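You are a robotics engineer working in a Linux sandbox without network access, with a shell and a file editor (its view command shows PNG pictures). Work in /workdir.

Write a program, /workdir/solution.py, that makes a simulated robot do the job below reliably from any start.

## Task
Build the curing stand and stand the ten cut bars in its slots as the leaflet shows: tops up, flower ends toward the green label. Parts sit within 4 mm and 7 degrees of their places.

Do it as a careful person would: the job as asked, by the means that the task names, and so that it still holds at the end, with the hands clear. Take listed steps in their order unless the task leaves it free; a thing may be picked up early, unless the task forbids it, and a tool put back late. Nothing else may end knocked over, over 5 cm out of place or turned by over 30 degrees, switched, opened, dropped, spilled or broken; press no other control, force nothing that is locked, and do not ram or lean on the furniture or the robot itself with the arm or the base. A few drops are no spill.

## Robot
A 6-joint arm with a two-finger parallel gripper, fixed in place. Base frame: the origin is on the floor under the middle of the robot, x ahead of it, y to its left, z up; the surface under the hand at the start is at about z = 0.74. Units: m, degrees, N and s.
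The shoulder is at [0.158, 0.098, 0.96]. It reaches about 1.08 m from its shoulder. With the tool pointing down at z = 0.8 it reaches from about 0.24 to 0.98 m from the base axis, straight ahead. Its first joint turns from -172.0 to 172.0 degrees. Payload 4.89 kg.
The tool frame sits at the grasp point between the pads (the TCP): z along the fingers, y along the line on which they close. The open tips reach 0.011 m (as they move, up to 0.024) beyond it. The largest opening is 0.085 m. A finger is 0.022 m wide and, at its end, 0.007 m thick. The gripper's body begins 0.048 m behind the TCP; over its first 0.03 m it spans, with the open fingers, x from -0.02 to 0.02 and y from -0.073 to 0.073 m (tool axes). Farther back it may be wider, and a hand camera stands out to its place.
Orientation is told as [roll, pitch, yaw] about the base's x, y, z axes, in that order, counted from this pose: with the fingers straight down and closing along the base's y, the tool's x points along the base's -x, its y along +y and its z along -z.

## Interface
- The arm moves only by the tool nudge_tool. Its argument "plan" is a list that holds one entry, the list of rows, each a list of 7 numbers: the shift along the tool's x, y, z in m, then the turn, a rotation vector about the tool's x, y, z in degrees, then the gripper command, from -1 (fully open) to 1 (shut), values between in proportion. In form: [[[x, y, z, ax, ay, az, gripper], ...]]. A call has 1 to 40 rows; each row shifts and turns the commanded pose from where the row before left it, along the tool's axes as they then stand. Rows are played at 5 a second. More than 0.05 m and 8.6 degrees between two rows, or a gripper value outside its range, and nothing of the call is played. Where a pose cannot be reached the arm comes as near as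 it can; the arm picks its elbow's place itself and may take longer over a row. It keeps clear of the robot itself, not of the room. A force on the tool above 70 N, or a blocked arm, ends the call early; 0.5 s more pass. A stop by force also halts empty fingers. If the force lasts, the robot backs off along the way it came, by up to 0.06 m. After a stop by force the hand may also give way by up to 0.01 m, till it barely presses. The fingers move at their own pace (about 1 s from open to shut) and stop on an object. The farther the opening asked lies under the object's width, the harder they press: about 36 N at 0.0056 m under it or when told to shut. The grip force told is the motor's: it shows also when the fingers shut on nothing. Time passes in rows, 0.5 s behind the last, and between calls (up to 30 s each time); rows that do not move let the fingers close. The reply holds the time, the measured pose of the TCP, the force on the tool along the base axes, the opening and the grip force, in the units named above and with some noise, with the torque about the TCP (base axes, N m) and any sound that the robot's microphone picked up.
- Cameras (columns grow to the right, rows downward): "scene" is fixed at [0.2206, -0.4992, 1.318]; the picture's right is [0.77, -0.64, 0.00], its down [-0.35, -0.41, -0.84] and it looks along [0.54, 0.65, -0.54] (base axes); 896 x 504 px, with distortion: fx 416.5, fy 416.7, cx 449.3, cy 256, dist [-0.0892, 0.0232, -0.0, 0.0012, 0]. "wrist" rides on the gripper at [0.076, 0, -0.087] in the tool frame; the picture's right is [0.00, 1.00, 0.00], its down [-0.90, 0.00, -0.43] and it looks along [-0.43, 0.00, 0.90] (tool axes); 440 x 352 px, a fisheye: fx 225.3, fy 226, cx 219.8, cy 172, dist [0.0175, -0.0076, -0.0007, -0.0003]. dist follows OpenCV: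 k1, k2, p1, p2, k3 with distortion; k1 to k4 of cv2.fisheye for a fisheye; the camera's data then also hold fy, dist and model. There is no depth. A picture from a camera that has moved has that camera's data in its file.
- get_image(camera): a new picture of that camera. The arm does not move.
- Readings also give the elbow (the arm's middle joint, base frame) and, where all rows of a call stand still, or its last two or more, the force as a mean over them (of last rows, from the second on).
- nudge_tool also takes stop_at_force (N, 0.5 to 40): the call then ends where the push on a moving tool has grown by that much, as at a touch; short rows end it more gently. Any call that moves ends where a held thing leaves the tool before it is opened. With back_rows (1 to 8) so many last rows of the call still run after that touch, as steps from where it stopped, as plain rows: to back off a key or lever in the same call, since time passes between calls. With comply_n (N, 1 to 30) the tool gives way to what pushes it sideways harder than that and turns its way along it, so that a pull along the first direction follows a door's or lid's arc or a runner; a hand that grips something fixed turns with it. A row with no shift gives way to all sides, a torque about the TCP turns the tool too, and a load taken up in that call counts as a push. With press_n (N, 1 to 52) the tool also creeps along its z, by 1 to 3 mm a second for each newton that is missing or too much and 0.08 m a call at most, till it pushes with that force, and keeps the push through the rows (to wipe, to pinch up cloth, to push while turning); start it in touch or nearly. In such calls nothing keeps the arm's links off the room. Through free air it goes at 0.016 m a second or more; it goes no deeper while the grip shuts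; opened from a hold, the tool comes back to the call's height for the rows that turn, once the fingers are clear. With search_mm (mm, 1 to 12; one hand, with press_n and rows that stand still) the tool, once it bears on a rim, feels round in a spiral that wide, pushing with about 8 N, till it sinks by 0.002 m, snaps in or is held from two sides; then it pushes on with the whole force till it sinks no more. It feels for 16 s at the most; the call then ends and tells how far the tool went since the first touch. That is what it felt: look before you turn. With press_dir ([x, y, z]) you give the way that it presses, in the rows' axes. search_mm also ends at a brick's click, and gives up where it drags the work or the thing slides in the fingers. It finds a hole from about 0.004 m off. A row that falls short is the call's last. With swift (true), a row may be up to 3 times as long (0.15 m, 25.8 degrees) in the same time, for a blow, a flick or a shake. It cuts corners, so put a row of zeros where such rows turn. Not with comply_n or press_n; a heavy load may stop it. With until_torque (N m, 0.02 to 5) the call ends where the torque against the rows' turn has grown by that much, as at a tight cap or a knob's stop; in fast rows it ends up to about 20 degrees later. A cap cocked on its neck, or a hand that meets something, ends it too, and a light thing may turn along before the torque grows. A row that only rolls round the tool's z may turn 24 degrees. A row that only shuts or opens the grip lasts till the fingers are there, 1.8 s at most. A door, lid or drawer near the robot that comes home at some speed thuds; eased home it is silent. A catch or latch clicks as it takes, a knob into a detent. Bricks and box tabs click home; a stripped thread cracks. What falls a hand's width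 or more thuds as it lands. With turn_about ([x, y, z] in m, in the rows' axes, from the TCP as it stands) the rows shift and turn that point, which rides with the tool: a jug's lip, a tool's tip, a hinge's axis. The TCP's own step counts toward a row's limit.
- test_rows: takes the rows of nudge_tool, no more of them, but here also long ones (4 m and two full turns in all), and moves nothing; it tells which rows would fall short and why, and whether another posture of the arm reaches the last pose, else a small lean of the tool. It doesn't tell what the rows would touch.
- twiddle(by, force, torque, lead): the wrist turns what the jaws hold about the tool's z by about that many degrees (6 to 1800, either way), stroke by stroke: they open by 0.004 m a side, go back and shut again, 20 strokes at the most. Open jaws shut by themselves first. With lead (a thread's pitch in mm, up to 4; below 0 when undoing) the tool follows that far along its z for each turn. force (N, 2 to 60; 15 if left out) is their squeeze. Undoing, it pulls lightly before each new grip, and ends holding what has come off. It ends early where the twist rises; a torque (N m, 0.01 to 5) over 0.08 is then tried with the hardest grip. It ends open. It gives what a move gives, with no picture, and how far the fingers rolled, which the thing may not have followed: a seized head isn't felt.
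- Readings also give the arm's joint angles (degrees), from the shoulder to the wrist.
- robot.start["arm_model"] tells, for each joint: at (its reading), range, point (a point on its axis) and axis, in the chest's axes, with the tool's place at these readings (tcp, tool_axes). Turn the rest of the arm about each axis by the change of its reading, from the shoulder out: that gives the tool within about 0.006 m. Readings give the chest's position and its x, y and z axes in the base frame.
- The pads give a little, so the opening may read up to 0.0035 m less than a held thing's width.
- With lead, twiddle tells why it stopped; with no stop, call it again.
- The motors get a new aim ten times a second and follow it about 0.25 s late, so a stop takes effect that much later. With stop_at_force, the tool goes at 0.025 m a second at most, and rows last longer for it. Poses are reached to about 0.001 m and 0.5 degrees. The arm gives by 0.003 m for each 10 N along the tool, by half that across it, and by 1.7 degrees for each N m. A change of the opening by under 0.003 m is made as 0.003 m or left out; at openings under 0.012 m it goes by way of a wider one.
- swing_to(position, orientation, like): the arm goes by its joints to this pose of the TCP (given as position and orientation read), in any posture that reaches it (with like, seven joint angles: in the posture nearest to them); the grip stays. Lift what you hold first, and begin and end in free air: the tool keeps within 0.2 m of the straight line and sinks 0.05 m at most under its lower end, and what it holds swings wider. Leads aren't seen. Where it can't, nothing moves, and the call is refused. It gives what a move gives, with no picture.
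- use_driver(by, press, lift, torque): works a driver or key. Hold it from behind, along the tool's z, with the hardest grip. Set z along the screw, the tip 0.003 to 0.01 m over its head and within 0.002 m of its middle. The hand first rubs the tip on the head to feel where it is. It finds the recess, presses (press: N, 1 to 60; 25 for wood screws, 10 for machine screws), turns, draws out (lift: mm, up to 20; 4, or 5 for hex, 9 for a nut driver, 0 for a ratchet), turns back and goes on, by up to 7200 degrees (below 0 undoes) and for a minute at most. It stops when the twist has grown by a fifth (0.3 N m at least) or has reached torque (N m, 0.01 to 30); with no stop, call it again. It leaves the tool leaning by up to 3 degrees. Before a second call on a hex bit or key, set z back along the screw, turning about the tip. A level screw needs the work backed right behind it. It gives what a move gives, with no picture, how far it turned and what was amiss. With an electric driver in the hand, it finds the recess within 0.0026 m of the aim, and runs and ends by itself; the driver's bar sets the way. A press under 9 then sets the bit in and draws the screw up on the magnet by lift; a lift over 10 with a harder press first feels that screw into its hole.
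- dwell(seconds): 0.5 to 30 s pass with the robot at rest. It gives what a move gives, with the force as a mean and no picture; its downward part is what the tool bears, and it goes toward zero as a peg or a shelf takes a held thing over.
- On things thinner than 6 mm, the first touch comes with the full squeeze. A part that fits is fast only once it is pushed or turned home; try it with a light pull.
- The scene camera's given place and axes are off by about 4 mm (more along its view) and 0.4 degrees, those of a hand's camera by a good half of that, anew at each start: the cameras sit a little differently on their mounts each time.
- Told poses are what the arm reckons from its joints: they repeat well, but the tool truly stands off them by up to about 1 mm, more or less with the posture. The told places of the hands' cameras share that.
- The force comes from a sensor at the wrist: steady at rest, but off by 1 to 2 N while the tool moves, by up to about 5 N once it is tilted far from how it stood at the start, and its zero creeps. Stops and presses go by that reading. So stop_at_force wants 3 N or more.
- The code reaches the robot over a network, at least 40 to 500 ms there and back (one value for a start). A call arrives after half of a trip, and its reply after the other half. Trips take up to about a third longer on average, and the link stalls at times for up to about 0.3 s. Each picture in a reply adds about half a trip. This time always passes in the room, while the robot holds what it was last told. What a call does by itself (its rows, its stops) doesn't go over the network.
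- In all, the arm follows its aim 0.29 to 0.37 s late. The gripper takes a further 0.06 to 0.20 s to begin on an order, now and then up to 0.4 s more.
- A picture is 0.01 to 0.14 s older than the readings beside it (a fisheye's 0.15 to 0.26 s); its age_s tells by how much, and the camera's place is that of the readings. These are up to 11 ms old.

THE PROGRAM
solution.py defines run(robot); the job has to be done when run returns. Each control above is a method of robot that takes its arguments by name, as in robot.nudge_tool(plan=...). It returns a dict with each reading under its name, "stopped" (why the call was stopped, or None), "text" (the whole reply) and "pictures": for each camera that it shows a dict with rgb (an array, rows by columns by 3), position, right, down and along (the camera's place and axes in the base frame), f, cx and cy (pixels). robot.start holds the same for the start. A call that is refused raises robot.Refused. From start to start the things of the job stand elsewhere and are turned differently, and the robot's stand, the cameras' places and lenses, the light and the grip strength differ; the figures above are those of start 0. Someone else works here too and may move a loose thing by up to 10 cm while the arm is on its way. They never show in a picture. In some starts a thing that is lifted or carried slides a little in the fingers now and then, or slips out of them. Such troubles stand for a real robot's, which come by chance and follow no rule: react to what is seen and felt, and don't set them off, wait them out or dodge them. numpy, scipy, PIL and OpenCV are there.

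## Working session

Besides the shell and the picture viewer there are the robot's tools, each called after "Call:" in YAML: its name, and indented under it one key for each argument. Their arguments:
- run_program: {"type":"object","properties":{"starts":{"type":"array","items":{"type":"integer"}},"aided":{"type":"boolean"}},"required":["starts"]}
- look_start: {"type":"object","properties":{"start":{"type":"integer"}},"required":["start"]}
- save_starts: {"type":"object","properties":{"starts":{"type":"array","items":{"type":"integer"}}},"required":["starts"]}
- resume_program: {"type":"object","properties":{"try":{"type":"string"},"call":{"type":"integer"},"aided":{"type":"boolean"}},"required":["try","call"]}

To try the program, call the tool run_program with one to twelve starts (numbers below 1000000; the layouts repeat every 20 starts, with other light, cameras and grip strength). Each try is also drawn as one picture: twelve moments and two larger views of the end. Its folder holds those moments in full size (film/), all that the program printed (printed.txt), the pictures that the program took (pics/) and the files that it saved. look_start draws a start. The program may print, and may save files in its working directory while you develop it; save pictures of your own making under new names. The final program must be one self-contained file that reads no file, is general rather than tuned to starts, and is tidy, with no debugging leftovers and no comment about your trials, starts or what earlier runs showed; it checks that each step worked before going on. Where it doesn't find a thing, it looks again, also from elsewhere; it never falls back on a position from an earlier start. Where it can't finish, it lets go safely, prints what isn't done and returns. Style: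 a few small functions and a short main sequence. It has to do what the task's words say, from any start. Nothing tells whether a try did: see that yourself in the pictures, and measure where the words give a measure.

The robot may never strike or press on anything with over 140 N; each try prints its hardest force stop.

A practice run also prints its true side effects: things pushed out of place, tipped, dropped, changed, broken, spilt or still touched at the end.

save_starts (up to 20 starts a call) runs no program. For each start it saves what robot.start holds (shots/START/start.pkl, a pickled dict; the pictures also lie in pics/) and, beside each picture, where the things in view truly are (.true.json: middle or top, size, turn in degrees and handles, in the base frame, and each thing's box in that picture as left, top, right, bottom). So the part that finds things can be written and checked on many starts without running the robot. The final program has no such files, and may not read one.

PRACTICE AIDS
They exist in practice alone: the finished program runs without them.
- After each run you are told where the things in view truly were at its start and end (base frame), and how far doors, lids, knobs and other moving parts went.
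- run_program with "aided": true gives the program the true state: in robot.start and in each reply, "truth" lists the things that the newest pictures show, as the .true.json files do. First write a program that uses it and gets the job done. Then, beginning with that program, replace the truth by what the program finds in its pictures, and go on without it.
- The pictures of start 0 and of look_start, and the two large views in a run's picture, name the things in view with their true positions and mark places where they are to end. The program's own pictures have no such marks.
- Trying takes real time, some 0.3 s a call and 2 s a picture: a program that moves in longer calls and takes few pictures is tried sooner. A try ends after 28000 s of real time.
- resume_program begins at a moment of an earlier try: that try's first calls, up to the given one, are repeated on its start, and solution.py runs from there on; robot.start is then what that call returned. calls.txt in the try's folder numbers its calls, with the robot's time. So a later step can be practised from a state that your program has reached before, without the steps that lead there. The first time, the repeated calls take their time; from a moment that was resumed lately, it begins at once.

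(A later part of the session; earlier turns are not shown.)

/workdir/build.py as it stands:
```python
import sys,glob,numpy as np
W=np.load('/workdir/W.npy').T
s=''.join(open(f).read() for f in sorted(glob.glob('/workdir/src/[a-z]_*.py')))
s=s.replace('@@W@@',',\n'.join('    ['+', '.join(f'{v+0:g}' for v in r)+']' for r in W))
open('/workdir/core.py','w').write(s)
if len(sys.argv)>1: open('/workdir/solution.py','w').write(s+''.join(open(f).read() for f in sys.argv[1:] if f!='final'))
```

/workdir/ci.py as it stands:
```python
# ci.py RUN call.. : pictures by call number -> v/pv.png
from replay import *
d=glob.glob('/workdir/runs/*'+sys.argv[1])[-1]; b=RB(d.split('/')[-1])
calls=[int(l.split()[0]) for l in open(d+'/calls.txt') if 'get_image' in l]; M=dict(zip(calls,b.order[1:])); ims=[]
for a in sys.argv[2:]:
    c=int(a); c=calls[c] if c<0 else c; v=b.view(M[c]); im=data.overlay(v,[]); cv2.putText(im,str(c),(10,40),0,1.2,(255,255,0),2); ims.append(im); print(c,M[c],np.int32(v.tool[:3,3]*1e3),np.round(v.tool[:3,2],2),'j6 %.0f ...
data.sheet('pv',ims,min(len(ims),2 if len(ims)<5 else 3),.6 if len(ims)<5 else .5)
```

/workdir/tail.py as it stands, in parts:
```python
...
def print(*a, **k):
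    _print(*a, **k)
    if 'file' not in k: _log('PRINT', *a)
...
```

Call:
run_program:
  starts: [1064,1065,1066,1067,1068,1069,1070,1071,1072,1073]

```text
start 1064: the program ran to its end; ended at 1101 s after 488 calls; force stops 0; side effects: none; picture: runs/046_start1064/film.png
truly, at the start (base frame, m): curing stand base middle [0.789, 0.113, 0.756], turned -94.0 degrees; upper deck middle [0.628, 0.109, 0.753], turned -90.0 degrees; cut soap bar middle [0.674, 0.524, 0.788], turned -77.0 degrees; cut soap bar middle [0.685, 0.475, 0.788], turned -77.0 degrees; cut soap bar middle [0.696, 0.427, 0.788], turned -77.0 degrees; cut soap bar middle [0.707, 0.378, 0.788], turned -77.0 degrees; cut soap bar middle [0.719, 0.329, 0.788], turned -77.0 degrees; stand post middle [0.793, 0.49, 0.815], turned -77.0 degrees; stand post middle [0.811, 0.412, 0.815], turned -77.0 degrees; cut soap bar middle [0.709, -0.096, 0.788], turned -92.0 degrees; cut soap bar middle [0.707, -0.146, 0.788], turned -92.0 degrees; cut soap bar middle [0.705, -0.196, 0.788], turned -92.0 degrees; cut soap bar middle [0.703, -0.246, 0.788], turned -92.0 degrees; cut soap bar middle [0.701, -0.296, 0.788], turned -92.0 degrees; stand post middle [0.814, -0.161, 0.815], turned -92.0 degrees; stand post middle [0.811, -0.241, 0.815], turned -92.0 degrees
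truly, at the end (base frame, m): curing stand base middle [0.789, 0.11, 0.756], turned -93.0 degrees; upper deck middle [0.79, 0.111, 0.871], turned -93.0 degrees; cut soap bar middle [0.795, 0.201, 0.908], turned -93.0 degrees; cut soap bar middle [0.793, 0.156, 0.908], turned -94.0 degrees; cut soap bar middle [0.791, 0.111, 0.908], turned -93.0 degrees; cut soap bar middle [0.789, 0.067, 0.908], turned -93.0 degrees; cut soap bar middle [0.786, 0.021, 0.908], turned -93.0 degrees; stand post middle [0.755, 0.24, 0.808], turned -48.0 degrees; stand post middle [0.839, 0.235, 0.808], turned -60.0 degrees; cut soap bar middle [0.795, 0.201, 0.796], turned -93.0 degrees; cut soap bar middle [0.791, 0.156, 0.796], turned -93.0 degrees; cut soap bar middle [0.789, 0.111, 0.796], turned -93.0 degrees; cut soap bar middle [0.785, 0.066, 0.796], turned -93.0 degrees; cut soap bar middle [0.785, 0.02, 0.796], turned -93.0 degrees; stand post middle [0.824, -0.02, 0.808], turned -119.0 degrees; stand post middle [0.74, -0.015, 0.808], turned -127.0 degrees
Looking again: stopped in row 5: the held thing left the tool; the commanded pose is now the measured one
Looking again: the arm fell short of its goal
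Looking again: stopped in row 3: the held thing left the tool; the commanded pose is now the measured one
Looking again: the hand is empty
The stand is built and holds all ten bars.

start 1065: the program ran to its end; ended at 778 s after 370 calls; force stops 0; side effects: none; picture: runs/046_start1065/film.png
truly, at the start (base frame, m): curing stand base middle [0.633, 0.048, 0.756], turned -94.0 degrees; upper deck middle [0.489, 0.054, 0.753], turned -90.0 degrees; cut soap bar middle [0.509, 0.464, 0.788], turned -78.0 degrees; cut soap bar middle [0.52, 0.415, 0.788], turned -78.0 degrees; cut soap bar middle [0.53, 0.366, 0.788], turned -78.0 degrees; cut soap bar middle [0.54, 0.317, 0.788], turned -78.0 degrees; cut soap bar middle [0.55, 0.268, 0.788], turned -78.0 degrees; stand post middle [0.627, 0.427, 0.815], turned -78.0 degrees; stand post middle [0.644, 0.349, 0.815], turned -78.0 degrees; cut soap bar middle [0.536, -0.15, 0.788], turned -87.0 degrees; cut soap bar middle [0.538, -0.2, 0.788], turned -87.0 degrees; cut soap bar middle [0.541, -0.25, 0.788], turned -87.0 degrees; cut soap bar middle [0.543, -0.3, 0.788], turned -87.0 degrees; cut soap bar middle [0.545, -0.35, 0.788], turned -87.0 degrees; stand post middle [0.647, -0.205, 0.815], turned -87.0 degrees; stand post middle [0.651, -0.285, 0.815], turned -87.0 degrees
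truly, at the end (base frame, m): curing stand base middle [0.633, 0.049, 0.756], turned -94.0 degrees; upper deck middle [0.633, 0.049, 0.871], turned -94.0 degrees; cut soap bar middle [0.638, 0.14, 0.908], turned -93.0 degrees; cut soap bar middle [0.635, 0.095, 0.908], turned -93.0 degrees; cut soap bar middle [0.632, 0.05, 0.908], turned -93.0 degrees; cut soap bar middle [0.629, 0.005, 0.908], turned -94.0 degrees; cut soap bar middle [0.627, -0.04, 0.908], turned -93.0 degrees; stand post middle [0.6, 0.18, 0.808], turned -48.0 degrees; stand post middle [0.683, 0.174, 0.808], turned -63.0 degrees; cut soap bar middle [0.639, 0.14, 0.796], turned -93.0 degrees; cut soap bar middle [0.636, 0.095, 0.796], turned -93.0 degrees; cut soap bar middle [0.632, 0.05, 0.796], turned -94.0 degrees; cut soap bar middle [0.63, 0.005, 0.796], turned -93.0 degrees; cut soap bar middle [0.627, -0.04, 0.796], turned -94.0 degrees; stand post middle [0.667, -0.081, 0.808], turned -107.0 degrees; stand post middle [0.583, -0.076, 0.808], turned -120.0 degrees
Looking again: the hand is empty
Looking again: the bar does not go down
The stand is built and holds all ten bars.

start 1066: the program ran to its end; ended at 633 s after 252 calls; force stops 0; side effects: none; picture: runs/046_start1066/film.png
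truly, at the start (base frame, m): curing stand base middle [0.662, 0.123, 0.756], turned -84.0 degrees; upper deck middle [0.506, 0.119, 0.753], turned -89.0 degrees; cut soap bar middle [0.573, 0.528, 0.788], turned -96.0 degrees; cut soap bar middle [0.568, 0.478, 0.788], turned -96.0 degrees; cut soap bar middle [0.563, 0.428, 0.788], turned -96.0 degrees; cut soap bar middle [0.558, 0.379, 0.788], turned -96.0 degrees; cut soap bar middle [0.553, 0.329, 0.788], turned -96.0 degrees; stand post middle [0.675, 0.457, 0.815], turned -96.0 degrees; stand post middle [0.667, 0.378, 0.815], turned -96.0 degrees; cut soap bar middle [0.579, -0.097, 0.788], turned -105.0 degrees; cut soap bar middle [0.566, -0.146, 0.788], turned -105.0 degrees; cut soap bar middle [0.553, -0.194, 0.788], turned -105.0 degrees; cut soap bar middle [0.541, -0.242, 0.788], turned -105.0 degrees; cut soap bar middle [0.528, -0.291, 0.788], turned -105.0 degrees; stand post middle [0.668, -0.183, 0.815], turned -105.0 degrees; stand post middle [0.648, -0.26, 0.815], turned -105.0 degrees
truly, at the end (base frame, m): curing stand base middle [0.663, 0.123, 0.756], turned -84.0 degrees; upper deck middle [0.663, 0.123, 0.871], turned -84.0 degrees; cut soap bar middle [0.654, 0.212, 0.908], turned -84.0 degrees; cut soap bar middle [0.658, 0.167, 0.908], turned -85.0 degrees; cut soap bar middle [0.663, 0.122, 0.908], turned -84.0 degrees; cut soap bar middle [0.666, 0.077, 0.908], turned -84.0 degrees; cut soap bar middle [0.671, 0.033, 0.908], turned -84.0 degrees; stand post middle [0.609, 0.246, 0.808], turned -157.0 degrees; stand post middle [0.692, 0.255, 0.808], turned -62.0 degrees; cut soap bar middle [0.655, 0.212, 0.796], turned -84.0 degrees; cut soap bar middle [0.658, 0.167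, 0.796], turned -84.0 degrees; cut soap bar middle [0.662, 0.122, 0.796], turned -84.0 degrees; cut soap bar middle [0.667, 0.078, 0.796], turned -85.0 degrees; cut soap bar middle [0.671, 0.032, 0.796], turned -84.0 degrees; stand post middle [0.717, -0.001, 0.808], turned -114.0 degrees; stand post middle [0.634, -0.009, 0.808], turned -135.0 degrees
The stand is built and holds all ten bars.

start 1067: the program ran to its end; ended at 930 s after 436 calls; force stops 0; side effects: none; picture: runs/046_start1067/film.png
truly, at the start (base frame, m): curing stand base middle [0.678, -0.045, 0.756], turned -91.0 degrees; upper deck middle [0.524, -0.038, 0.753], turned -90.0 degrees; cut soap bar middle [0.601, 0.379, 0.788], turned -101.0 degrees; cut soap bar middle [0.591, 0.33, 0.788], turned -101.0 degrees; cut soap bar middle [0.582, 0.28, 0.788], turned -101.0 degrees; cut soap bar middle [0.572, 0.231, 0.788], turned -101.0 degrees; cut soap bar middle [0.563, 0.182, 0.788], turned -101.0 degrees; stand post middle [0.695, 0.299, 0.815], turned -101.0 degrees; stand post middle [0.68, 0.221, 0.815], turned -101.0 degrees; cut soap bar middle [0.627, -0.246, 0.788], turned -95.0 degrees; cut soap bar middle [0.623, -0.296, 0.788], turned -95.0 degrees; cut soap bar middle [0.618, -0.346, 0.788], turned -95.0 degrees; cut soap bar middle [0.613, -0.395, 0.788], turned -95.0 degrees; cut soap bar middle [0.608, -0.445, 0.788], turned -95.0 degrees; stand post middle [0.729, -0.316, 0.815], turned -95.0 degrees; stand post middle [0.722, -0.396, 0.815], turned -95.0 degrees
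truly, at the end (base frame, m): curing stand base middle [0.678, -0.045, 0.756], turned -90.0 degrees; upper deck middle [0.677, -0.044, 0.871], turned -90.0 degrees; cut soap bar middle [0.679, 0.046, 0.908], turned -90.0 degrees; cut soap bar middle [0.676, 0.002, 0.908], turned -90.0 degrees; cut soap bar middle [0.677, -0.044, 0.908], turned -90.0 degrees; cut soap bar middle [0.677, -0.089, 0.908], turned -90.0 degrees; cut soap bar middle [0.676, -0.134, 0.908], turned -90.0 degrees; stand post middle [0.636, 0.083, 0.808], turned -164.0 degrees; stand post middle [0.72, 0.083, 0.808], turned -72.0 degrees; cut soap bar middle [0.678, 0.045, 0.796], turned -90.0 degrees; cut soap bar middle [0.678, 0.001, 0.796], turned -90.0 degrees; cut soap bar middle [0.677, -0.044, 0.796], turned -90.0 degrees; cut soap bar middle [0.677, -0.09, 0.796], turned -90.0 degrees; cut soap bar middle [0.677, -0.135, 0.796], turned -90.0 degrees; stand post middle [0.719, -0.173, 0.808], turned -120.0 degrees; stand post middle [0.635, -0.173, 0.808], turned -117.0 degrees
Looking again: stopped in row 5: the held thing left the tool; the commanded pose is now the measured one
Looking again: the deck is not where it was
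Looking again: stopped in row 11: the held thing left the tool; the commanded pose is now the measured one
Looking again: the deck is not where it was
The stand is built and holds all ten bars.

start 1068: the program ran to its end; ended at 635 s after 270 calls; force stops 0; side effects: none; picture: runs/046_start1068/film.png
truly, at the start (base frame, m): curing stand base middle [0.632, 0.026, 0.756], turned -90.0 degrees; upper deck middle [0.478, 0.025, 0.753], turned -90.0 degrees; cut soap bar middle [0.54, 0.448, 0.788], turned -96.0 degrees; cut soap bar middle [0.534, 0.399, 0.788], turned -96.0 degrees; cut soap bar middle [0.529, 0.349, 0.788], turned -96.0 degrees; cut soap bar middle [0.523, 0.299, 0.788], turned -96.0 degrees; cut soap bar middle [0.517, 0.25, 0.788], turned -96.0 degrees; stand post middle [0.641, 0.377, 0.815], turned -96.0 degrees; stand post middle [0.632, 0.297, 0.815], turned -96.0 degrees; cut soap bar middle [0.58, -0.191, 0.788], turned -100.0 degrees; cut soap bar middle [0.571, -0.24, 0.788], turned -100.0 degrees; cut soap bar middle [0.562, -0.289, 0.788], turned -100.0 degrees; cut soap bar middle [0.553, -0.339, 0.788], turned -100.0 degrees; cut soap bar middle [0.544, -0.388, 0.788], turned -100.0 degrees; stand post middle [0.676, -0.27, 0.815], turned -100.0 degrees; stand post middle [0.662, -0.348, 0.815], turned -100.0 degrees
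truly, at the end (base frame, m): curing stand base middle [0.636, 0.028, 0.756], turned -90.0 degrees; upper deck middle [0.636, 0.028, 0.871], turned -91.0 degrees; cut soap bar middle [0.638, 0.119, 0.908], turned -90.0 degrees; cut soap bar middle [0.637, 0.074, 0.908], turned -91.0 degrees; cut soap bar middle [0.637, 0.029, 0.908], turned -90.0 degrees; cut soap bar middle [0.637, -0.016, 0.908], turned -90.0 degrees; cut soap bar middle [0.636, -0.061, 0.908], turned -91.0 degrees; stand post middle [0.595, 0.156, 0.808], turned -165.0 degrees; stand post middle [0.679, 0.155, 0.808], turned -67.0 degrees; cut soap bar middle [0.638, 0.118, 0.796], turned -90.0 degrees; cut soap bar middle [0.635, 0.073, 0.796], turned -90.0 degrees; cut soap bar middle [0.637, 0.028, 0.796], turned -90.0 degrees; cut soap bar middle [0.637, -0.016, 0.796], turned -90.0 degrees; cut soap bar middle [0.635, -0.062, 0.796], turned -90.0 degrees; stand post middle [0.677, -0.1, 0.808], turned -120.0 degrees; stand post middle [0.593, -0.1, 0.808], turned -125.0 degrees
The stand is built and holds all ten bars.

start 1069: the program ran to its end; ended at 890 s after 372 calls; force stops 0; side effects: none; picture: runs/046_start1069/film.png
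truly, at the start (base frame, m): curing stand base middle [0.757, -0.001, 0.756], turned -94.0 degrees; upper deck middle [0.583, 0.02, 0.753], turned -84.0 degrees; cut soap bar middle [0.658, 0.429, 0.788], turned -86.0 degrees; cut soap bar middle [0.662, 0.379, 0.788], turned -86.0 degrees; cut soap bar middle [0.666, 0.329, 0.788], turned -86.0 degrees; cut soap bar middle [0.669, 0.279, 0.788], turned -86.0 degrees; cut soap bar middle [0.673, 0.229, 0.788], turned -86.0 degrees; stand post middle [0.77, 0.377, 0.815], turned -86.0 degrees; stand post middle [0.776, 0.297, 0.815], turned -86.0 degrees; cut soap bar middle [0.637, -0.195, 0.788], turned -90.0 degrees; cut soap bar middle [0.637, -0.245, 0.788], turned -90.0 degrees; cut soap bar middle [0.637, -0.295, 0.788], turned -90.0 degrees; cut soap bar middle [0.637, -0.345, 0.788], turned -90.0 degrees; cut soap bar middle [0.637, -0.395, 0.788], turned -90.0 degrees; stand post middle [0.745, -0.255, 0.815], turned -90.0 degrees; stand post middle [0.745, -0.335, 0.815], turned -90.0 degrees
truly, at the end (base frame, m): curing stand base middle [0.758, 0.0, 0.756], turned -94.0 degrees; upper deck middle [0.759, 0.0, 0.871], turned -94.0 degrees; cut soap bar middle [0.765, 0.089, 0.908], turned -93.0 degrees; cut soap bar middle [0.762, 0.045, 0.908], turned -93.0 degrees; cut soap bar middle [0.758, -0.001, 0.908], turned -94.0 degrees; cut soap bar middle [0.755, -0.045, 0.908], turned -94.0 degrees; cut soap bar middle [0.754, -0.09, 0.908], turned -94.0 degrees; stand post middle [0.725, 0.13, 0.808], turned -150.0 degrees; stand post middle [0.809, 0.125, 0.808], turned -58.0 degrees; cut soap bar middle [0.765, 0.089, 0.796], turned -94.0 degrees; cut soap bar middle [0.76, 0.045, 0.796],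 turned -94.0 degrees; cut soap bar middle [0.759, -0.001, 0.796], turned -93.0 degrees; cut soap bar middle [0.757, -0.045, 0.796], turned -93.0 degrees; cut soap bar middle [0.753, -0.09, 0.796], turned -94.0 degrees; stand post middle [0.792, -0.131, 0.808], turned -105.0 degrees; stand post middle [0.708, -0.125, 0.808], turned -123.0 degrees
Looking again: stopped in row 18: the held thing left the tool; the commanded pose is now the measured one
Looking again: the bar does not go down
The stand is built and holds all ten bars.

start 1070: the program ran to its end; ended at 816 s after 379 calls; force stops 0; side effects: none; picture: runs/046_start1070/film.png
truly, at the start (base frame, m): curing stand base middle [0.636, -0.027, 0.756], turned -91.0 degrees; upper deck middle [0.499, -0.024, 0.753], turned -89.0 degrees; cut soap bar middle [0.557, 0.368, 0.788], turned -88.0 degrees; cut soap bar middle [0.558, 0.318, 0.788], turned -88.0 degrees; cut soap bar middle [0.56, 0.268, 0.788], turned -88.0 degrees; cut soap bar middle [0.562, 0.218, 0.788], turned -88.0 degrees; cut soap bar middle [0.563, 0.168, 0.788], turned -88.0 degrees; stand post middle [0.667, 0.311, 0.815], turned -88.0 degrees; stand post middle [0.669, 0.231, 0.815], turned -88.0 degrees; cut soap bar middle [0.566, -0.238, 0.788], turned -95.0 degrees; cut soap bar middle [0.561, -0.287, 0.788], turned -95.0 degrees; cut soap bar middle [0.557, -0.337, 0.788], turned -95.0 degrees; cut soap bar middle [0.552, -0.387, 0.788], turned -95.0 degrees; cut soap bar middle [0.548, -0.437, 0.788], turned -95.0 degrees; stand post middle [0.668, -0.307, 0.815], turned -95.0 degrees; stand post middle [0.661, -0.387, 0.815], turned -95.0 degrees
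truly, at the end (base frame, m): curing stand base middle [0.637, -0.021, 0.756], turned -91.0 degrees; upper deck middle [0.637, -0.021, 0.871], turned -91.0 degrees; cut soap bar middle [0.638, 0.025, 0.908], turned -91.0 degrees; cut soap bar middle [0.637, -0.02, 0.908], turned -91.0 degrees; cut soap bar middle [0.636, -0.065, 0.908], turned -91.0 degrees; cut soap bar middle [0.636, -0.11, 0.908], turned -91.0 degrees; cut soap bar middle [0.635, -0.11, 0.796], turned -90.0 degrees; stand post middle [0.596, 0.108, 0.808], turned -148.0 degrees; stand post middle [0.681, 0.107, 0.808], turned -70.0 degrees; cut soap bar middle [0.639, 0.068, 0.796], turned -90.0 degrees; cut soap bar middle [0.639, 0.025, 0.796], turned -91.0 degrees; cut soap bar middle [0.637, -0.02, 0.796], turned -91.0 degrees; cut soap bar middle [0.637, -0.065, 0.796], turned -90.0 degrees; cut soap bar middle [0.638, 0.069, 0.908], turned -90.0 degrees; stand post middle [0.678, -0.149, 0.808], turned -100.0 degrees; stand post middle [0.594, -0.148, 0.808], turned -107.0 degrees
Looking again: the bar does not go down
Looking again: stopped in row 5: the held thing left the tool; the commanded pose is now the measured one
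The stand is built and holds all ten bars.

start 1071: the program ran to its end; ended at 678 s after 312 calls; force stops 0; side effects: none; picture: runs/046_start1071/film.png
truly, at the start (base frame, m): curing stand base middle [0.83, -0.077, 0.756], turned -93.0 degrees; upper deck middle [0.671, -0.08, 0.753], turned -82.0 degrees; cut soap bar middle [0.757, 0.316, 0.788], turned -92.0 degrees; cut soap bar middle [0.755, 0.266, 0.788], turned -92.0 degrees; cut soap bar middle [0.753, 0.217, 0.788], turned -92.0 degrees; cut soap bar middle [0.752, 0.167, 0.788], turned -92.0 degrees; cut soap bar middle [0.75, 0.117, 0.788], turned -92.0 degrees; stand post middle [0.863, 0.252, 0.815], turned -92.0 degrees; stand post middle [0.86, 0.172, 0.815], turned -92.0 degrees; cut soap bar middle [0.754, -0.29, 0.788], turned -87.0 degrees; cut soap bar middle [0.756, -0.339, 0.788], turned -87.0 degrees; cut soap bar middle [0.759, -0.389, 0.788], turned -87.0 degrees; cut soap bar middle [0.761, -0.439, 0.788], turned -87.0 degrees; cut soap bar middle [0.763, -0.489, 0.788], turned -87.0 degrees; stand post middle [0.865, -0.345, 0.815], turned -87.0 degrees; stand post middle [0.869, -0.424, 0.815], turned -87.0 degrees
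truly, at the end (base frame, m): curing stand base middle [0.83, -0.077, 0.756], turned -93.0 degrees; upper deck middle [0.831, -0.077, 0.871], turned -93.0 degrees; cut soap bar middle [0.836, 0.013, 0.908], turned -94.0 degrees; cut soap bar middle [0.833, -0.032, 0.908], turned -93.0 degrees; cut soap bar middle [0.828, -0.121, 0.908], turned -93.0 degrees; cut soap bar middle [0.826, -0.167, 0.908], turned -94.0 degrees; cut soap bar middle [0.83, -0.077, 0.908], turned -94.0 degrees; stand post middle [0.795, 0.053, 0.808], turned -150.0 degrees; cut soap bar middle [0.835, 0.013, 0.796], turned -93.0 degrees; cut soap bar middle [0.832, -0.032, 0.796], turned -93.0 degrees; cut soap bar middle [0.829, -0.077, 0.796], turned -93.0 degrees; cut soap bar middle [0.828, -0.122, 0.796], turned -93.0 degrees; cut soap bar middle [0.825, -0.167, 0.796], turned -93.0 degrees; stand post middle [0.866, -0.207, 0.808], turned -108.0 degrees; stand post middle [0.782, -0.202, 0.808], turned -108.0 degrees; curing stand leaflet middle [1.119, -0.087, 0.873], turned -98.0 degrees
The stand is built and holds all ten bars.

start 1072: the program ran to its end; ended at 725 s after 307 calls; force stops 0; side effects: none; picture: runs/046_start1072/film.png
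truly, at the start (base frame, m): curing stand base middle [0.704, 0.058, 0.756], turned -86.0 degrees; upper deck middle [0.528, 0.07, 0.753], turned -92.0 degrees; cut soap bar middle [0.625, 0.471, 0.788], turned -96.0 degrees; cut soap bar middle [0.62, 0.422, 0.788], turned -96.0 degrees; cut soap bar middle [0.615, 0.372, 0.788], turned -96.0 degrees; cut soap bar middle [0.609, 0.322, 0.788], turned -96.0 degrees; cut soap bar middle [0.604, 0.273, 0.788], turned -96.0 degrees; stand post middle [0.726, 0.4, 0.815], turned -96.0 degrees; stand post middle [0.718, 0.321, 0.815], turned -96.0 degrees; cut soap bar middle [0.593, -0.139, 0.788], turned -92.0 degrees; cut soap bar middle [0.592, -0.189, 0.788], turned -92.0 degrees; cut soap bar middle [0.59, -0.239, 0.788], turned -92.0 degrees; cut soap bar middle [0.588, -0.289, 0.788], turned -92.0 degrees; cut soap bar middle [0.586, -0.339, 0.788], turned -92.0 degrees; stand post middle [0.699, -0.203, 0.815], turned -92.0 degrees; stand post middle [0.696, -0.283, 0.815], turned -92.0 degrees
truly, at the end (base frame, m): curing stand base middle [0.707, 0.059, 0.756], turned -86.0 degrees; upper deck middle [0.707, 0.06, 0.871], turned -86.0 degrees; cut soap bar middle [0.701, 0.149, 0.908], turned -86.0 degrees; cut soap bar middle [0.705, 0.106, 0.908], turned -86.0 degrees; cut soap bar middle [0.708, 0.061, 0.908], turned -86.0 degrees; cut soap bar middle [0.71, 0.016, 0.908], turned -86.0 degrees; cut soap bar middle [0.714, -0.029, 0.908], turned -86.0 degrees; stand post middle [0.655, 0.184, 0.808], turned -160.0 degrees; stand post middle [0.739, 0.19, 0.808], turned -63.0 degrees; cut soap bar middle [0.701, 0.149, 0.796], turned -86.0 degrees; cut soap bar middle [0.703, 0.105, 0.796], turned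 -86.0 degrees; cut soap bar middle [0.708, 0.059, 0.796], turned -86.0 degrees; cut soap bar middle [0.711, 0.014, 0.796], turned -85.0 degrees; cut soap bar middle [0.715, -0.03, 0.796], turned -86.0 degrees; stand post middle [0.759, -0.065, 0.808], turned -97.0 degrees; stand post middle [0.675, -0.071, 0.808], turned -108.0 degrees
Looking again: the hand is empty
The stand is built and holds all ten bars.

start 1073: the program ran to its end; ended at 791 s after 332 calls; force stops 0; side effects: none; picture: runs/046_start1073/film.png
truly, at the start (base frame, m): curing stand base middle [0.705, 0.015, 0.756], turned -90.0 degrees; upper deck middle [0.542, 0.016, 0.753], turned -86.0 degrees; cut soap bar middle [0.579, 0.416, 0.788], turned -65.0 degrees; cut soap bar middle [0.6, 0.371, 0.788], turned -65.0 degrees; cut soap bar middle [0.622, 0.325, 0.788], turned -65.0 degrees; cut soap bar middle [0.643, 0.28, 0.788], turned -65.0 degrees; cut soap bar middle [0.664, 0.235, 0.788], turned -65.0 degrees; stand post middle [0.703, 0.407, 0.815], turned -65.0 degrees; stand post middle [0.736, 0.335, 0.815], turned -65.0 degrees; cut soap bar middle [0.63, -0.196, 0.788], turned -103.0 degrees; cut soap bar middle [0.619, -0.245, 0.788], turned -103.0 degrees; cut soap bar middle [0.608, -0.294, 0.788], turned -103.0 degrees; cut soap bar middle [0.597, -0.342, 0.788], turned -103.0 degrees; cut soap bar middle [0.586, -0.391, 0.788], turned -103.0 degrees; stand post middle [0.722, -0.278, 0.815], turned -103.0 degrees; stand post middle [0.705, -0.356, 0.815], turned -103.0 degrees
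truly, at the end (base frame, m): curing stand base middle [0.704, 0.016, 0.756], turned -90.0 degrees; upper deck middle [0.704, 0.016, 0.871], turned -90.0 degrees; cut soap bar middle [0.703, 0.105, 0.908], turned -90.0 degrees; cut soap bar middle [0.704, 0.061, 0.908], turned -90.0 degrees; cut soap bar middle [0.704, 0.015, 0.908], turned -90.0 degrees; cut soap bar middle [0.705, -0.03, 0.908], turned -90.0 degrees; cut soap bar middle [0.704, -0.075, 0.908], turned -90.0 degrees; stand post middle [0.662, 0.144, 0.808], turned -137.0 degrees; stand post middle [0.747, 0.144, 0.808], turned -42.0 degrees; cut soap bar middle [0.704, 0.106, 0.796], turned -90.0 degrees; cut soap bar middle [0.704, 0.062, 0.796], turned -90.0 degrees; cut soap bar middle [0.704, 0.017, 0.796], turned -90.0 degrees; cut soap bar middle [0.705, -0.028, 0.796], turned -91.0 degrees; cut soap bar middle [0.704, -0.074, 0.796], turned -90.0 degrees; stand post middle [0.746, -0.112, 0.808], turned -112.0 degrees; stand post middle [0.662, -0.112, 0.808], turned -117.0 degrees
Looking again: the bar does not go down
The stand is built and holds all ten bars.
```

```bash
cd /workdir; cat seq.sh; for s in 1064 1073 1070 1072; do echo == $s; ./seq.sh 046_start$s; done
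```

```text
#!/bin/bash
for r in "$@"; do echo $r; awk '{printf "%s", ($4=="get_image")? " "$1"i" : "."}' /workdir/runs/*_start$r/calls.txt | sed 's/^.* 36i//'; echo; done
== 1064
046_start1064

== 1073
046_start1073

== 1070
046_start1070

== 1072
046_start1072
awk: fatal: cannot open file `/workdir/runs/*_start046_start1064/calls.txt' for reading: No such file or directory
awk: fatal: cannot open file `/workdir/runs/*_start046_start1073/calls.txt' for reading: No such file or directory
awk: fatal: cannot open file `/workdir/runs/*_start046_start1070/calls.txt' for reading: No such file or directory
awk: fatal: cannot open file `/workdir/runs/*_start046_start1072/calls.txt' for reading: No such file or directory
```

```bash
cd /workdir && ./seq.sh 1064 1073 1070 1072; awk '{d=$2-p; p=$2; if (d>14 && $4=="nudge_tool") printf "%s:%.0f ",$1,d}' runs/046_start1064/calls.txt
```

```text
1064
.. 39i.. 42i. 44i...... 51i.. 54i..... 60i. 62i. 64i. 66i. 68i. 70i. 72i. 74i.. 77i.. 80i. 82i...... 89i. 91i. 93i. 95i.. 98i.. 101i. 103i.......... 114i.. 117i. 119i.. 122i....... 130i. 132i. 134i. 136i. 138i. 140i. 142i. 144i.. 147i.. 150i. 152i........ 161i. 163i. 165i. 167i.. 170i.. 173i. 175i...... 182i. 184i. 186i. 188i.. 191i.. 194i. 196i............................ 225i.. 228i. 230i............ 243i.. 246i. 248i...... 255i.. 258i. 260i...... 267i. 269i. 271i. 273i.. 276i.. 279i. 281i........................... 309i. 311i. 313i. 315i. 317i. 319i. 321i. 323i.. 326i.. 329i...... 336i. 338i. 340i. 342i. 344i. 346i. 348i. 350i.. 353i.. 356i. 358i...... 365i. 367i. 369i. 371i.. 374i.. 377i. 379i...... 386i.. 389i. 391i...... 398i.. 401i. 403i...... 410i.. 413i. 415i...... 422i.. 425i. 427i...... 434i.. 437i. 439i...... 446i.. 449i. 451i...... 458i.. 461i. 463i...... 470i.. 473i. 475i......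 482i. 484i. 486i. 488i
1073
.. 39i.. 42i. 44i...... 51i.. 54i. 56i...... 63i.. 66i. 68i...... 75i.. 78i. 80i....................................... 120i....... 128i. 130i. 132i. 134i. 136i. 138i. 140i. 142i.. 145i.. 148i. 150i...... 157i. 159i. 161i. 163i.. 166i.. 169i. 171i...... 178i. 180i. 182i. 184i.. 187i.. 190i. 192i...... 199i.. 202i. 204i....... 212i.. 215i. 217i...... 224i.. 227i. 229i...... 236i. 238i. 240i. 242i.. 245i.. 248i. 250i...... 257i. 259i. 261i. 263i.. 266i.. 269i. 271i...... 278i.. 281i. 283i...... 290i.. 293i. 295i...... 302i.. 305i. 307i...... 314i.. 317i. 319i...... 326i. 328i. 330i. 332i
1070
.. 39i.. 42i. 44i........ 53i.. 56i. 58i............ 71i.. 74i. 76i.......... 87i.. 90i. 92i........ 101i.. 104i. 106i...... 113i. 115i. 117i. 119i.. 122i.. 125i. 127i....... 135i.. 138i. 140i....... 148i.. 151i. 153i...... 160i.. 163i. 165i............ 178i. 180i. 182i. 184i.. 187i.. 190i. 192i...... 199i. 201i. 203i. 205i.. 208i.. 211i. 213i...... 220i.. 223i. 225i....................................... 265i....... 273i. 275i. 277i. 279i. 281i. 283i. 285i. 287i.. 290i.. 293i..... 299i. 301i. 303i. 305i. 307i. 309i. 311i. 313i.. 316i.. 319i. 321i...... 328i. 330i. 332i. 334i.. 337i.. 340i. 342i...... 349i.. 352i. 354i...... 361i.. 364i. 366i...... 373i. 375i. 377i. 379i
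1072
.. 39i.. 42i. 44i...... 51i.. 54i. 56i...... 63i.. 66i. 68i...... 75i.. 78i. 80i...... 87i.. 90i. 92i.................................. 127i. 129i. 131i. 133i.. 136i.. 139i. 141i...... 148i.. 151i. 153i...... 160i.. 163i. 165i...... 172i.. 175i. 177i...... 184i. 186i. 188i. 190i.. 193i.. 196i...... 203i. 205i. 207i. 209i. 211i. 213i. 215i. 217i.. 220i.. 223i. 225i...... 232i. 234i. 236i. 238i.. 241i.. 244i. 246i...... 253i.. 256i. 258i...... 265i.. 268i. 270i...... 277i.. 280i. 282i...... 289i.. 292i. 294i...... 301i. 303i. 305i. 307i
29:18 121:20 137:17 146:19 151:17 
```

```bash
cd /workdir && cat > nud.py <<'EOF'
import glob,re,sys
for d in sorted(glob.glob('/workdir/runs/0*_start1???')):
    if d.split('/')[-1][:3]<sys.argv[1]: continue
    try: s=''.join('i' if 'get_image' in l else '.' for l in open(d+'/calls.txt'))
    except: continue
    n=[len(m)-6 for m in re.findall(r'i\.\.i\.i(\.+)',s)]
    print(d.split('start')[1],[k for k in n if k>1],end='; ')
EOF
python3 nud.py 028; echo; ./py ci.py 046_start1064 114 117 119 122; cp v/pv.png v/pv1.png; ./py ci.py 046_start1073 75 78 80 120
```

```text
1013 [2]; 1014 [6]; 1015 [4, 2, 20]; 1016 [33]; 1017 [4, 4]; 1018 []; 1019 [4, 6]; 1020 [33, 16]; 1021 [8]; 1022 []; 1016 [50]; 1016 [69]; 1023 []; 1024 []; 1025 [4]; 1026 [2, 33]; 1027 [4, 4]; 1028 [9]; 1029 [4, 4, 4]; 1030 [7, 4]; 1031 []; 1032 []; 1033 []; 1034 []; 1035 []; 1036 []; 1037 []; 1038 []; 1039 [7]; 1040 []; 1041 [2]; 1042 []; 1039 []; 1039 []; 1039 []; 1043 [2]; 1044 []; 1045 []; 1046 []; 1047 [12, 4]; 1048 [3]; 1049 []; 1050 [6]; 1051 [2]; 1052 []; 1053 [2]; 1054 [3]; 1055 [2, 33]; 1056 []; 1057 [2, 18]; 1058 [37]; 1059 [4]; 1060 [14]; 1061 [2]; 1062 []; 1063 [4]; 1062 []; 1064 [4, 2, 22, 6, 21]; 1065 [33]; 1066 []; 1067 [14, 6, 10]; 1068 [2, 2, 7, 6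]; 1069 [2, 6, 33]; 1070 [2, 6, 4, 2, 6, 33]; 1071 []; 1072 [28]; 1073 [33]; 
114 139 [ 674 -246  856] [ 0.81 -0.01 -0.58] j6 -29
117 142 [ 675 -244  796] [ 0.81 -0.01 -0.58] j6 -29
119 144 [796  68 865] [-0.57  0.04 -0.82] j6 -1
122 148 [ 673 -244  836] [ 0.81 -0.01 -0.58] j6 -29
75 94 [ 568 -337  856] [ 0.74 -0.15 -0.65] j6 -34
78 98 [ 568 -336  796] [ 0.74 -0.15 -0.65] j6 -34
80 100 [713 -29 865] [-0.64  0.   -0.77] j6 -9
120 146 [ 567 -336  835] [ 0.74 -0.15 -0.65] j6 -34
```

View /workdir/v/pv1.png

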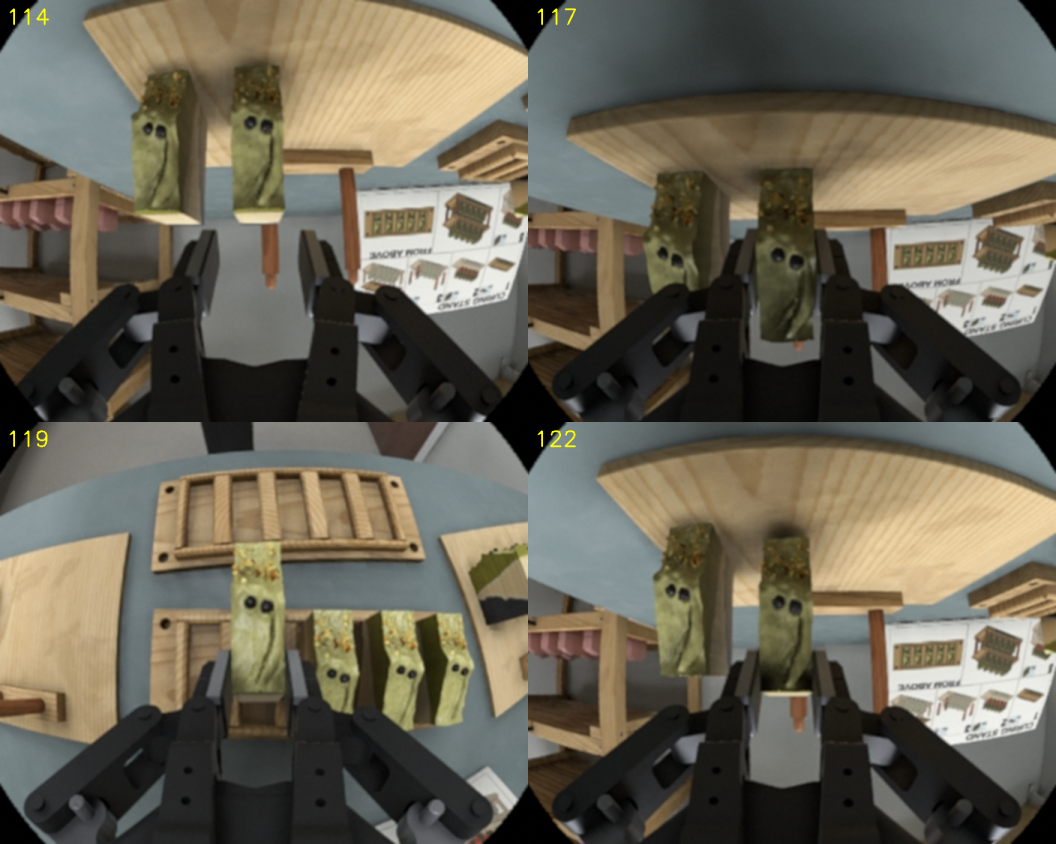

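View /workdir/v/pv.png

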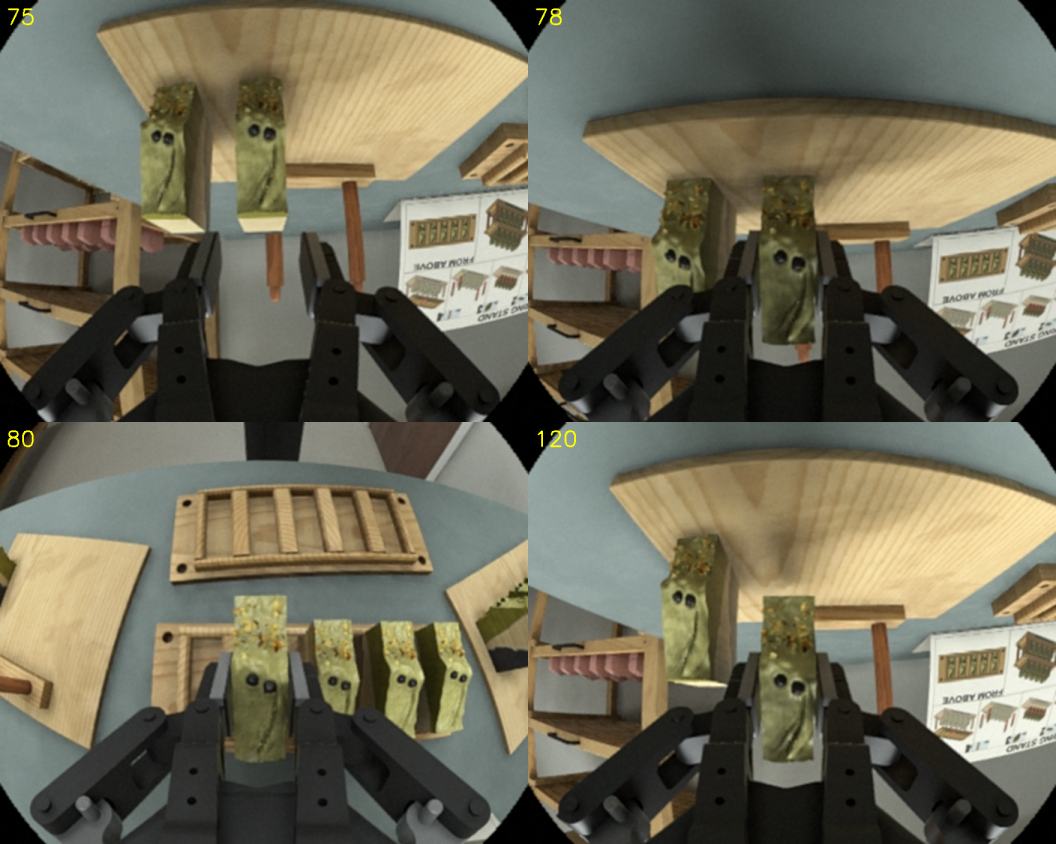

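```bash
cd /workdir && cat > dur.py <<'EOF'
import glob,re,sys
for s in sys.argv[1:]:
    d=sorted(glob.glob('/workdir/runs/0*_start'+s))[-1]; L=[l.split() for l in open(d+'/calls.txt')]; T=[0]+[float(l[1]) for l in L]
    q=''.join('i' if 'get_image' in l[3] else '.' for l in L)
    for k,m in enumerate(re.finditer(r'i\.\.i\.i(\.+)',q)):
        if len(m[1])>7 or k==0: print(s,'#%d'%k,m.start(1),' '.join('%.1f'%(T[i+1]-T[i]) for i in range(m.start(1),min(m.end(1),m.start(1)+22))))
EOF
python3 dur.py 1073 1072 1070 1069 1065 1068 1067 1064
```

```text
1073 #0 44 2.8 3.1 1.7 2.1 4.0 1.5
1073 #3 80 2.8 2.1 1.7 2.1 1.8 2.2 1.8 1.6 1.7 1.5 1.5 1.5 1.6 2.2 1.9 1.5 1.6 1.6 1.6 2.0 1.8 2.3
1072 #0 44 2.6 2.9 2.1 2.1 4.3 1.4
1072 #4 92 3.4 2.2 1.7 2.2 1.7 2.2 1.8 2.1 1.7 2.3 1.7 2.2 1.8 2.1 1.7 2.2 1.8 2.2 1.8 2.0 1.8 2.1
1070 #0 44 2.5 1.9 1.3 2.8 1.8 2.0 4.7 1.2
1070 #1 58 2.7 1.7 1.4 1.8 1.6 1.9 1.3 2.8 1.2 2.0 3.8 1.2
1070 #2 76 2.5 1.8 1.3 1.9 1.6 2.9 1.7 2.0 4.2 1.1
1070 #3 92 2.4 2.0 1.5 3.0 1.8 2.0 5.0 1.6
1070 #8 165 2.4 1.8 1.2 1.3 1.7 1.2 1.3 3.1 1.3 2.0 3.0 2.0
1070 #11 225 2.4 2.2 1.5 1.3 1.4 2.3 1.6 2.3 1.6 2.0 1.6 1.3 1.4 1.2 1.3 2.2 1.5 2.2 1.6 1.2 1.5 2.2
1069 #0 44 3.0 3.1 2.2 2.1 4.6 1.4
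1069 #1 56 2.8 2.2 1.8 3.0 1.6 2.2 4.4 1.3
1069 #8 184 2.9 2.3 1.5 1.8 2.0 1.4 1.5 3.3 1.4 2.1 3.1 2.0
1069 #11 244 3.0 2.6 1.8 1.7 1.5 2.6 1.8 2.4 1.8 2.5 1.7 1.7 1.6 1.4 1.6 2.5 1.7 2.5 1.8 1.7 1.7 2.5
1065 #0 44 2.4 2.6 1.3 1.9 3.0 1.2
1065 #12 242 2.5 1.6 1.3 1.5 1.3 2.0 1.5 1.5 1.3 1.7 1.2 1.8 1.2 1.8 1.3 1.8 1.5 1.8 1.5 1.8 1.5 1.9
1068 #0 44 2.7 2.9 1.5 2.2 4.2 1.3
1068 #1 56 2.8 2.2 1.7 3.1 1.3 2.2 4.4 1.4
1068 #4 94 2.8 2.1 1.6 3.0 1.6 2.2 5.1 1.9
1068 #6 130 2.6 2.1 1.4 1.6 2.1 1.3 1.6 2.2 2.4 1.5 2.2 4.3 1.5
1068 #8 161 2.4 2.4 1.4 1.7 2.1 1.4 1.8 3.2 1.4 2.2 3.0 1.9
1067 #0 44 2.3 1.8 1.4 1.7 1.4 1.8 1.3 1.9 1.5 1.3 1.3 1.8 1.4 1.2 1.4 2.4 1.1 2.0 3.8 1.2
1067 #5 153 2.3 2.0 1.1 1.4 1.9 1.1 1.6 3.1 1.3 2.0 6.1 1.8
1067 #8 206 2.3 1.9 1.1 1.4 1.9 1.1 1.6 1.7 1.2 1.3 2.1 2.2 1.1 2.0 3.4 2.0
1064 #0 44 2.4 3.1 1.9 2.0 4.2 1.2
1064 #2 103 2.5 2.1 1.6 1.8 1.4 2.6 1.4 2.0 4.4 1.2
1064 #4 152 2.5 2.1 1.6 3.0 1.4 2.0 4.7 1.6
1064 #6 196 2.3 2.2 1.3 1.6 2.0 1.3 1.6 2.0 1.3 1.5 2.0 1.2 1.6 2.0 1.2 1.6 2.0 1.2 1.6 2.0 1.2 1.6
1064 #7 230 2.2 2.3 1.4 1.5 2.2 1.2 1.6 3.3 1.2 1.9 4.1 1.2
1064 #10 281 2.7 2.4 1.3 1.6 1.5 1.9 1.6 1.6 1.5 1.4 2.2 1.3 1.6 2.3 1.4 1.6 1.4 1.7 1.4 1.8 1.2 1.8
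```

```bash
cd /workdir && python3 build.py tail.py && cat tail.py && cat sm.py
```

```text
# ---------------------------------------------------------------- dev tail
import pickle, time, traceback
_LOG = open('log.txt', 'w'); _S = dict(n=0, t=0, truth=[], bench=None, views=[], last=None)
def _log(*a): print('[%d %.0f]' % (_S['n'], _S['t']), *a, file=_LOG, flush=True)
_print = print
def print(*a, **k):
    _print(*a, **k)
    if 'file' not in k: _log('PRINT', *a)
class _Spy:
    def __init__(s, robot): s._r = robot; s.start = robot.start; s.Refused = robot.Refused
    def __getattr__(s, name):
        def call(**k):
            r = getattr(s._r, name)(**k); _S['n'] += 1; _S['t'] = r.get('t', _S['t'])
            if r.get('truth') is not None: _S['truth'] = r['truth']
            if name == 'get_image': _S['last'] = r['pictures'][k['camera']]
            else: _S['reply'] = r
            if r.get('stopped') and 'as was asked' not in r['stopped']: _log('STOP', r['stopped'], r.get('contact_force'))
            if r.get('heard'): _log('HEARD', r['heard'])
            for key in r:
                if 'reach' in key: _log('REACH', key, r[key])
            return r
        return call
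_NAMES = dict(base='base', deck='deck', post='post', bar='soap')
def _centre(t): return (t.pose @ frame((0, 0, dict(base=.016, deck=.013).get(t.kind.name, 0))))[:3, 3]
def _err(t):
    if t.pose is None: return t.kind.name + ' ?'
    c = _centre(t); s = '%s(%.0f %.0f %.0f)' % (t.kind.name, *(c * 1000))
    T = [u for u in _S['truth'] if _NAMES.get(t.kind.name, '#') in u['name']]
    if T:
        u = min(T, key=lambda u: np.linalg.norm(c - u['centre']))
        s += ' e(%.1f %.1f %.1f) tilt %s' % (*((c - u['centre']) * 1000), u.get('tilt'))
        if t.kind is not POST and t.pose[2, 2] > .9: s += '/%.1f dyaw %.1f' % (np.degrees(np.arccos(min(1, t.pose[2, 2]))), (np.degrees(np.arctan2(t.pose[1, 0], t.pose[0, 0])) - u['yaw']) % 180 - 90)
    return s
def _wrap(owner, name, after):
    f = getattr(owner, name) if owner else globals()[name]
    def g(*a, **k):
        t0 = time.process_time()
        r = f(*a, **k); after(r, time.process_time() - t0, *a, **k); return r
    setattr(owner, name, g) if owner else globals().__setitem__(name, g)
def _desc(T): return '%+.0f/%.0f' % (np.degrees(np.arccos(min(1, -T[2, 2]))) * np.sign(T[0, 2] + 1e-6), np.degrees(last_joint(T)))
def _looked(r, dt, b):
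    _S['bench'] = b
    _S['views'].append(dict(n=_S['n'], pic=_S['last'], hand=b.arm.pose, width=b.arm.width, truth=_S['truth'], poses=[t.pose for t in b.things], mount=b.lens.mount, tint=b.lens.tint))
_wrap(Bench, 'look', _looked)
_wrap(Bench, 'survey', lambda r, dt, b, spot, *a, **k: _log('survey', np.round(spot[:2], 3), '%.0fs' % dt, 'missing', [t.kind.name for t in b.missing()], *['\n      ' + _err(t) for t in b.known() if np.linalg.norm(t.pose[:2, 3] - spot[:2]) < .19]))
_wrap(None, 'plan_transfer', lambda r, dt, b, t, *a: _log('choose %.0fs' % dt, (_err(t), r[0].grip.opening if r[0].grip.opening < WIDEST else r[0].grip.width, _desc(r[0].start @ r[0].grasp), _desc(r[0].goal @ r[0].grasp), np.round(r[0].goal[:3, 3], 3).tolist(), r[1] and r[1].kind.name)) if r else _log('NOPLAN %.0fs' % dt, _err(t)))
_wrap(None, 'plan_shove', lambda r, dt, b, t: _log('SHOVE', r is not None and np.int32(r[:, :3, 3] * 1e3).tolist()))
_wrap(None, 'pick', lambda r, dt, b, t, p: _log('picked w %.1f f %.0f' % (b.arm.width * 1000, _S['reply']['finger_force'])))
_wrap(None, 'place', lambda r, dt, b, t, *a: _log('placed', _err(t), 'F', _S['reply']['contact_force']))
_wrap(None, 'align', lambda r, dt, p, v, *a, **k: _log('  align %.2f' % r, len(v), _err(p[0])))
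_wrap(None, 'judge', lambda r, dt, kind, pose, v: _log('  judge', _err(Thing(kind, pose)), len(v), np.round(r, 2)) if len(v) < 3 else None)
def _tracked(r, dt, kind, pose, before, after, f):
    d = inverse(pose) @ r
    _S['views'][-1]['track'] = (kind.name, pose, f)
    _log('  track %.1fs' % dt, np.round(d[:3, 3] * 1000, 1), np.round(Rotation.from_matrix(d[:3, :3]).as_rotvec(degrees=True), 1), 'was', _err(Thing(kind, after.camera @ pose)).split(' e')[-1], 'now', _err(Thing(kind, after.camera @ r)).split(' e')[-1])
_wrap(None, 'track', _tracked)
def _moved(r, dt, arm, *g, **k):
    if k.get('touch') == 5: _log('  touch', r, 'dz %.1f' % ((arm.pose[2, 3] - g[0][2, 3] - .008) * 1000), _S['reply']['contact_force'], _S['reply']['moment'])
_wrap(Arm, 'move', _moved)
def _aimed(r, dt, b, t, goal, grasp, *a):
    was = b.arm.pose @ inverse(grasp); d = inverse(was) @ t.pose
    _log('  aim', _err(Thing(t.kind, was)).split(' e')[-1].split('/')[0], '' if np.allclose(d, np.eye(4), atol=1e-5) else '> %s r%.1f' % (_err(t).split(' e')[-1].split(' t')[0], Rotation.from_matrix(d[:3, :3]).as_rotvec(degrees=True) @ np.abs(grasp[:3, 1])))
_wrap(None, 'aim_again', _aimed)
_fm = Bench.find_missing
def _find_missing(self, *a):
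    m = self.missing(); _fm(self, *a)
    for t in m:
        if t.pose is not None and _S['n'] > 40: _log('FOUND', _err(t).split('/')[0])
Bench.find_missing = _find_missing
_run = run
def run(robot):
    try: _run(_Spy(robot))
    except Exception: _log(traceback.format_exc()); _print(traceback.format_exc()[-90:])
    _log('cpu %.0f' % time.process_time())
    pickle.dump(_S['views'], open('views.pkl', 'wb'))
# compact log summary
import sys,glob,re
for d in sorted(glob.glob('/workdir/runs/'+sys.argv[1]+'*')):
    print('==',d.split('/')[-1],end='')
    for l in open(d+'/log.txt'):
        if not l.startswith('['): continue
        n=l[1:].split()[0]; t=l.split('] ',1)[1].strip()
        if t.startswith('choose'):
            m=re.match(r"choose (\d+)s \('(\w+).*?', ([\d.]+), '(.*?)/.*?', '(.*?)/.*?', .*, (.*)\)",t)
            print(f"\n{n} {m[2]}{'*' if m[6]=='None' else ''} {float(m[3])*1e3:.0f} {m[4]}>{m[5]}"+(f' {m[1]}s' if int(m[1])>5 else ''),end='')
        elif t.startswith('picked') and float(t.split()[2])>26: print(' w'+t.split()[2],end='')
        elif t.startswith('aim'): print(' '+t[4:].replace(' tilt ','t'),end='')
        elif t.startswith('touch'): print(' dz'+t.split()[3]+('' if 'True' in t else '!'),end='')
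        elif t.startswith('align'):
            m=re.match(r"align (\S+) (\d+) (\w).*?(e\(\S+ \S+)?( \S+\) tilt.*)?$",t)
            if m[2]=='1' or float(m[1])<.6: print(f" {m[3]}{m[1][1:]}{(m[4] or 'e(')[1:]})",end='')
        elif t.startswith('PRINT'): print(f'\n  !{n}',t[6:].replace('Looking again: ','')[:70],end='')
        elif t.startswith('survey') and "missing []" not in t and int(n)>30: print(f'\n  {n}',t[:90],end='')
        elif t.startswith(('REACH','HEARD','Trace','cpu','DROP','SLIDE','FOUND','NOPLAN','SHOVE')): print(' <'+t[:60]+'>',end='')
    print()
```

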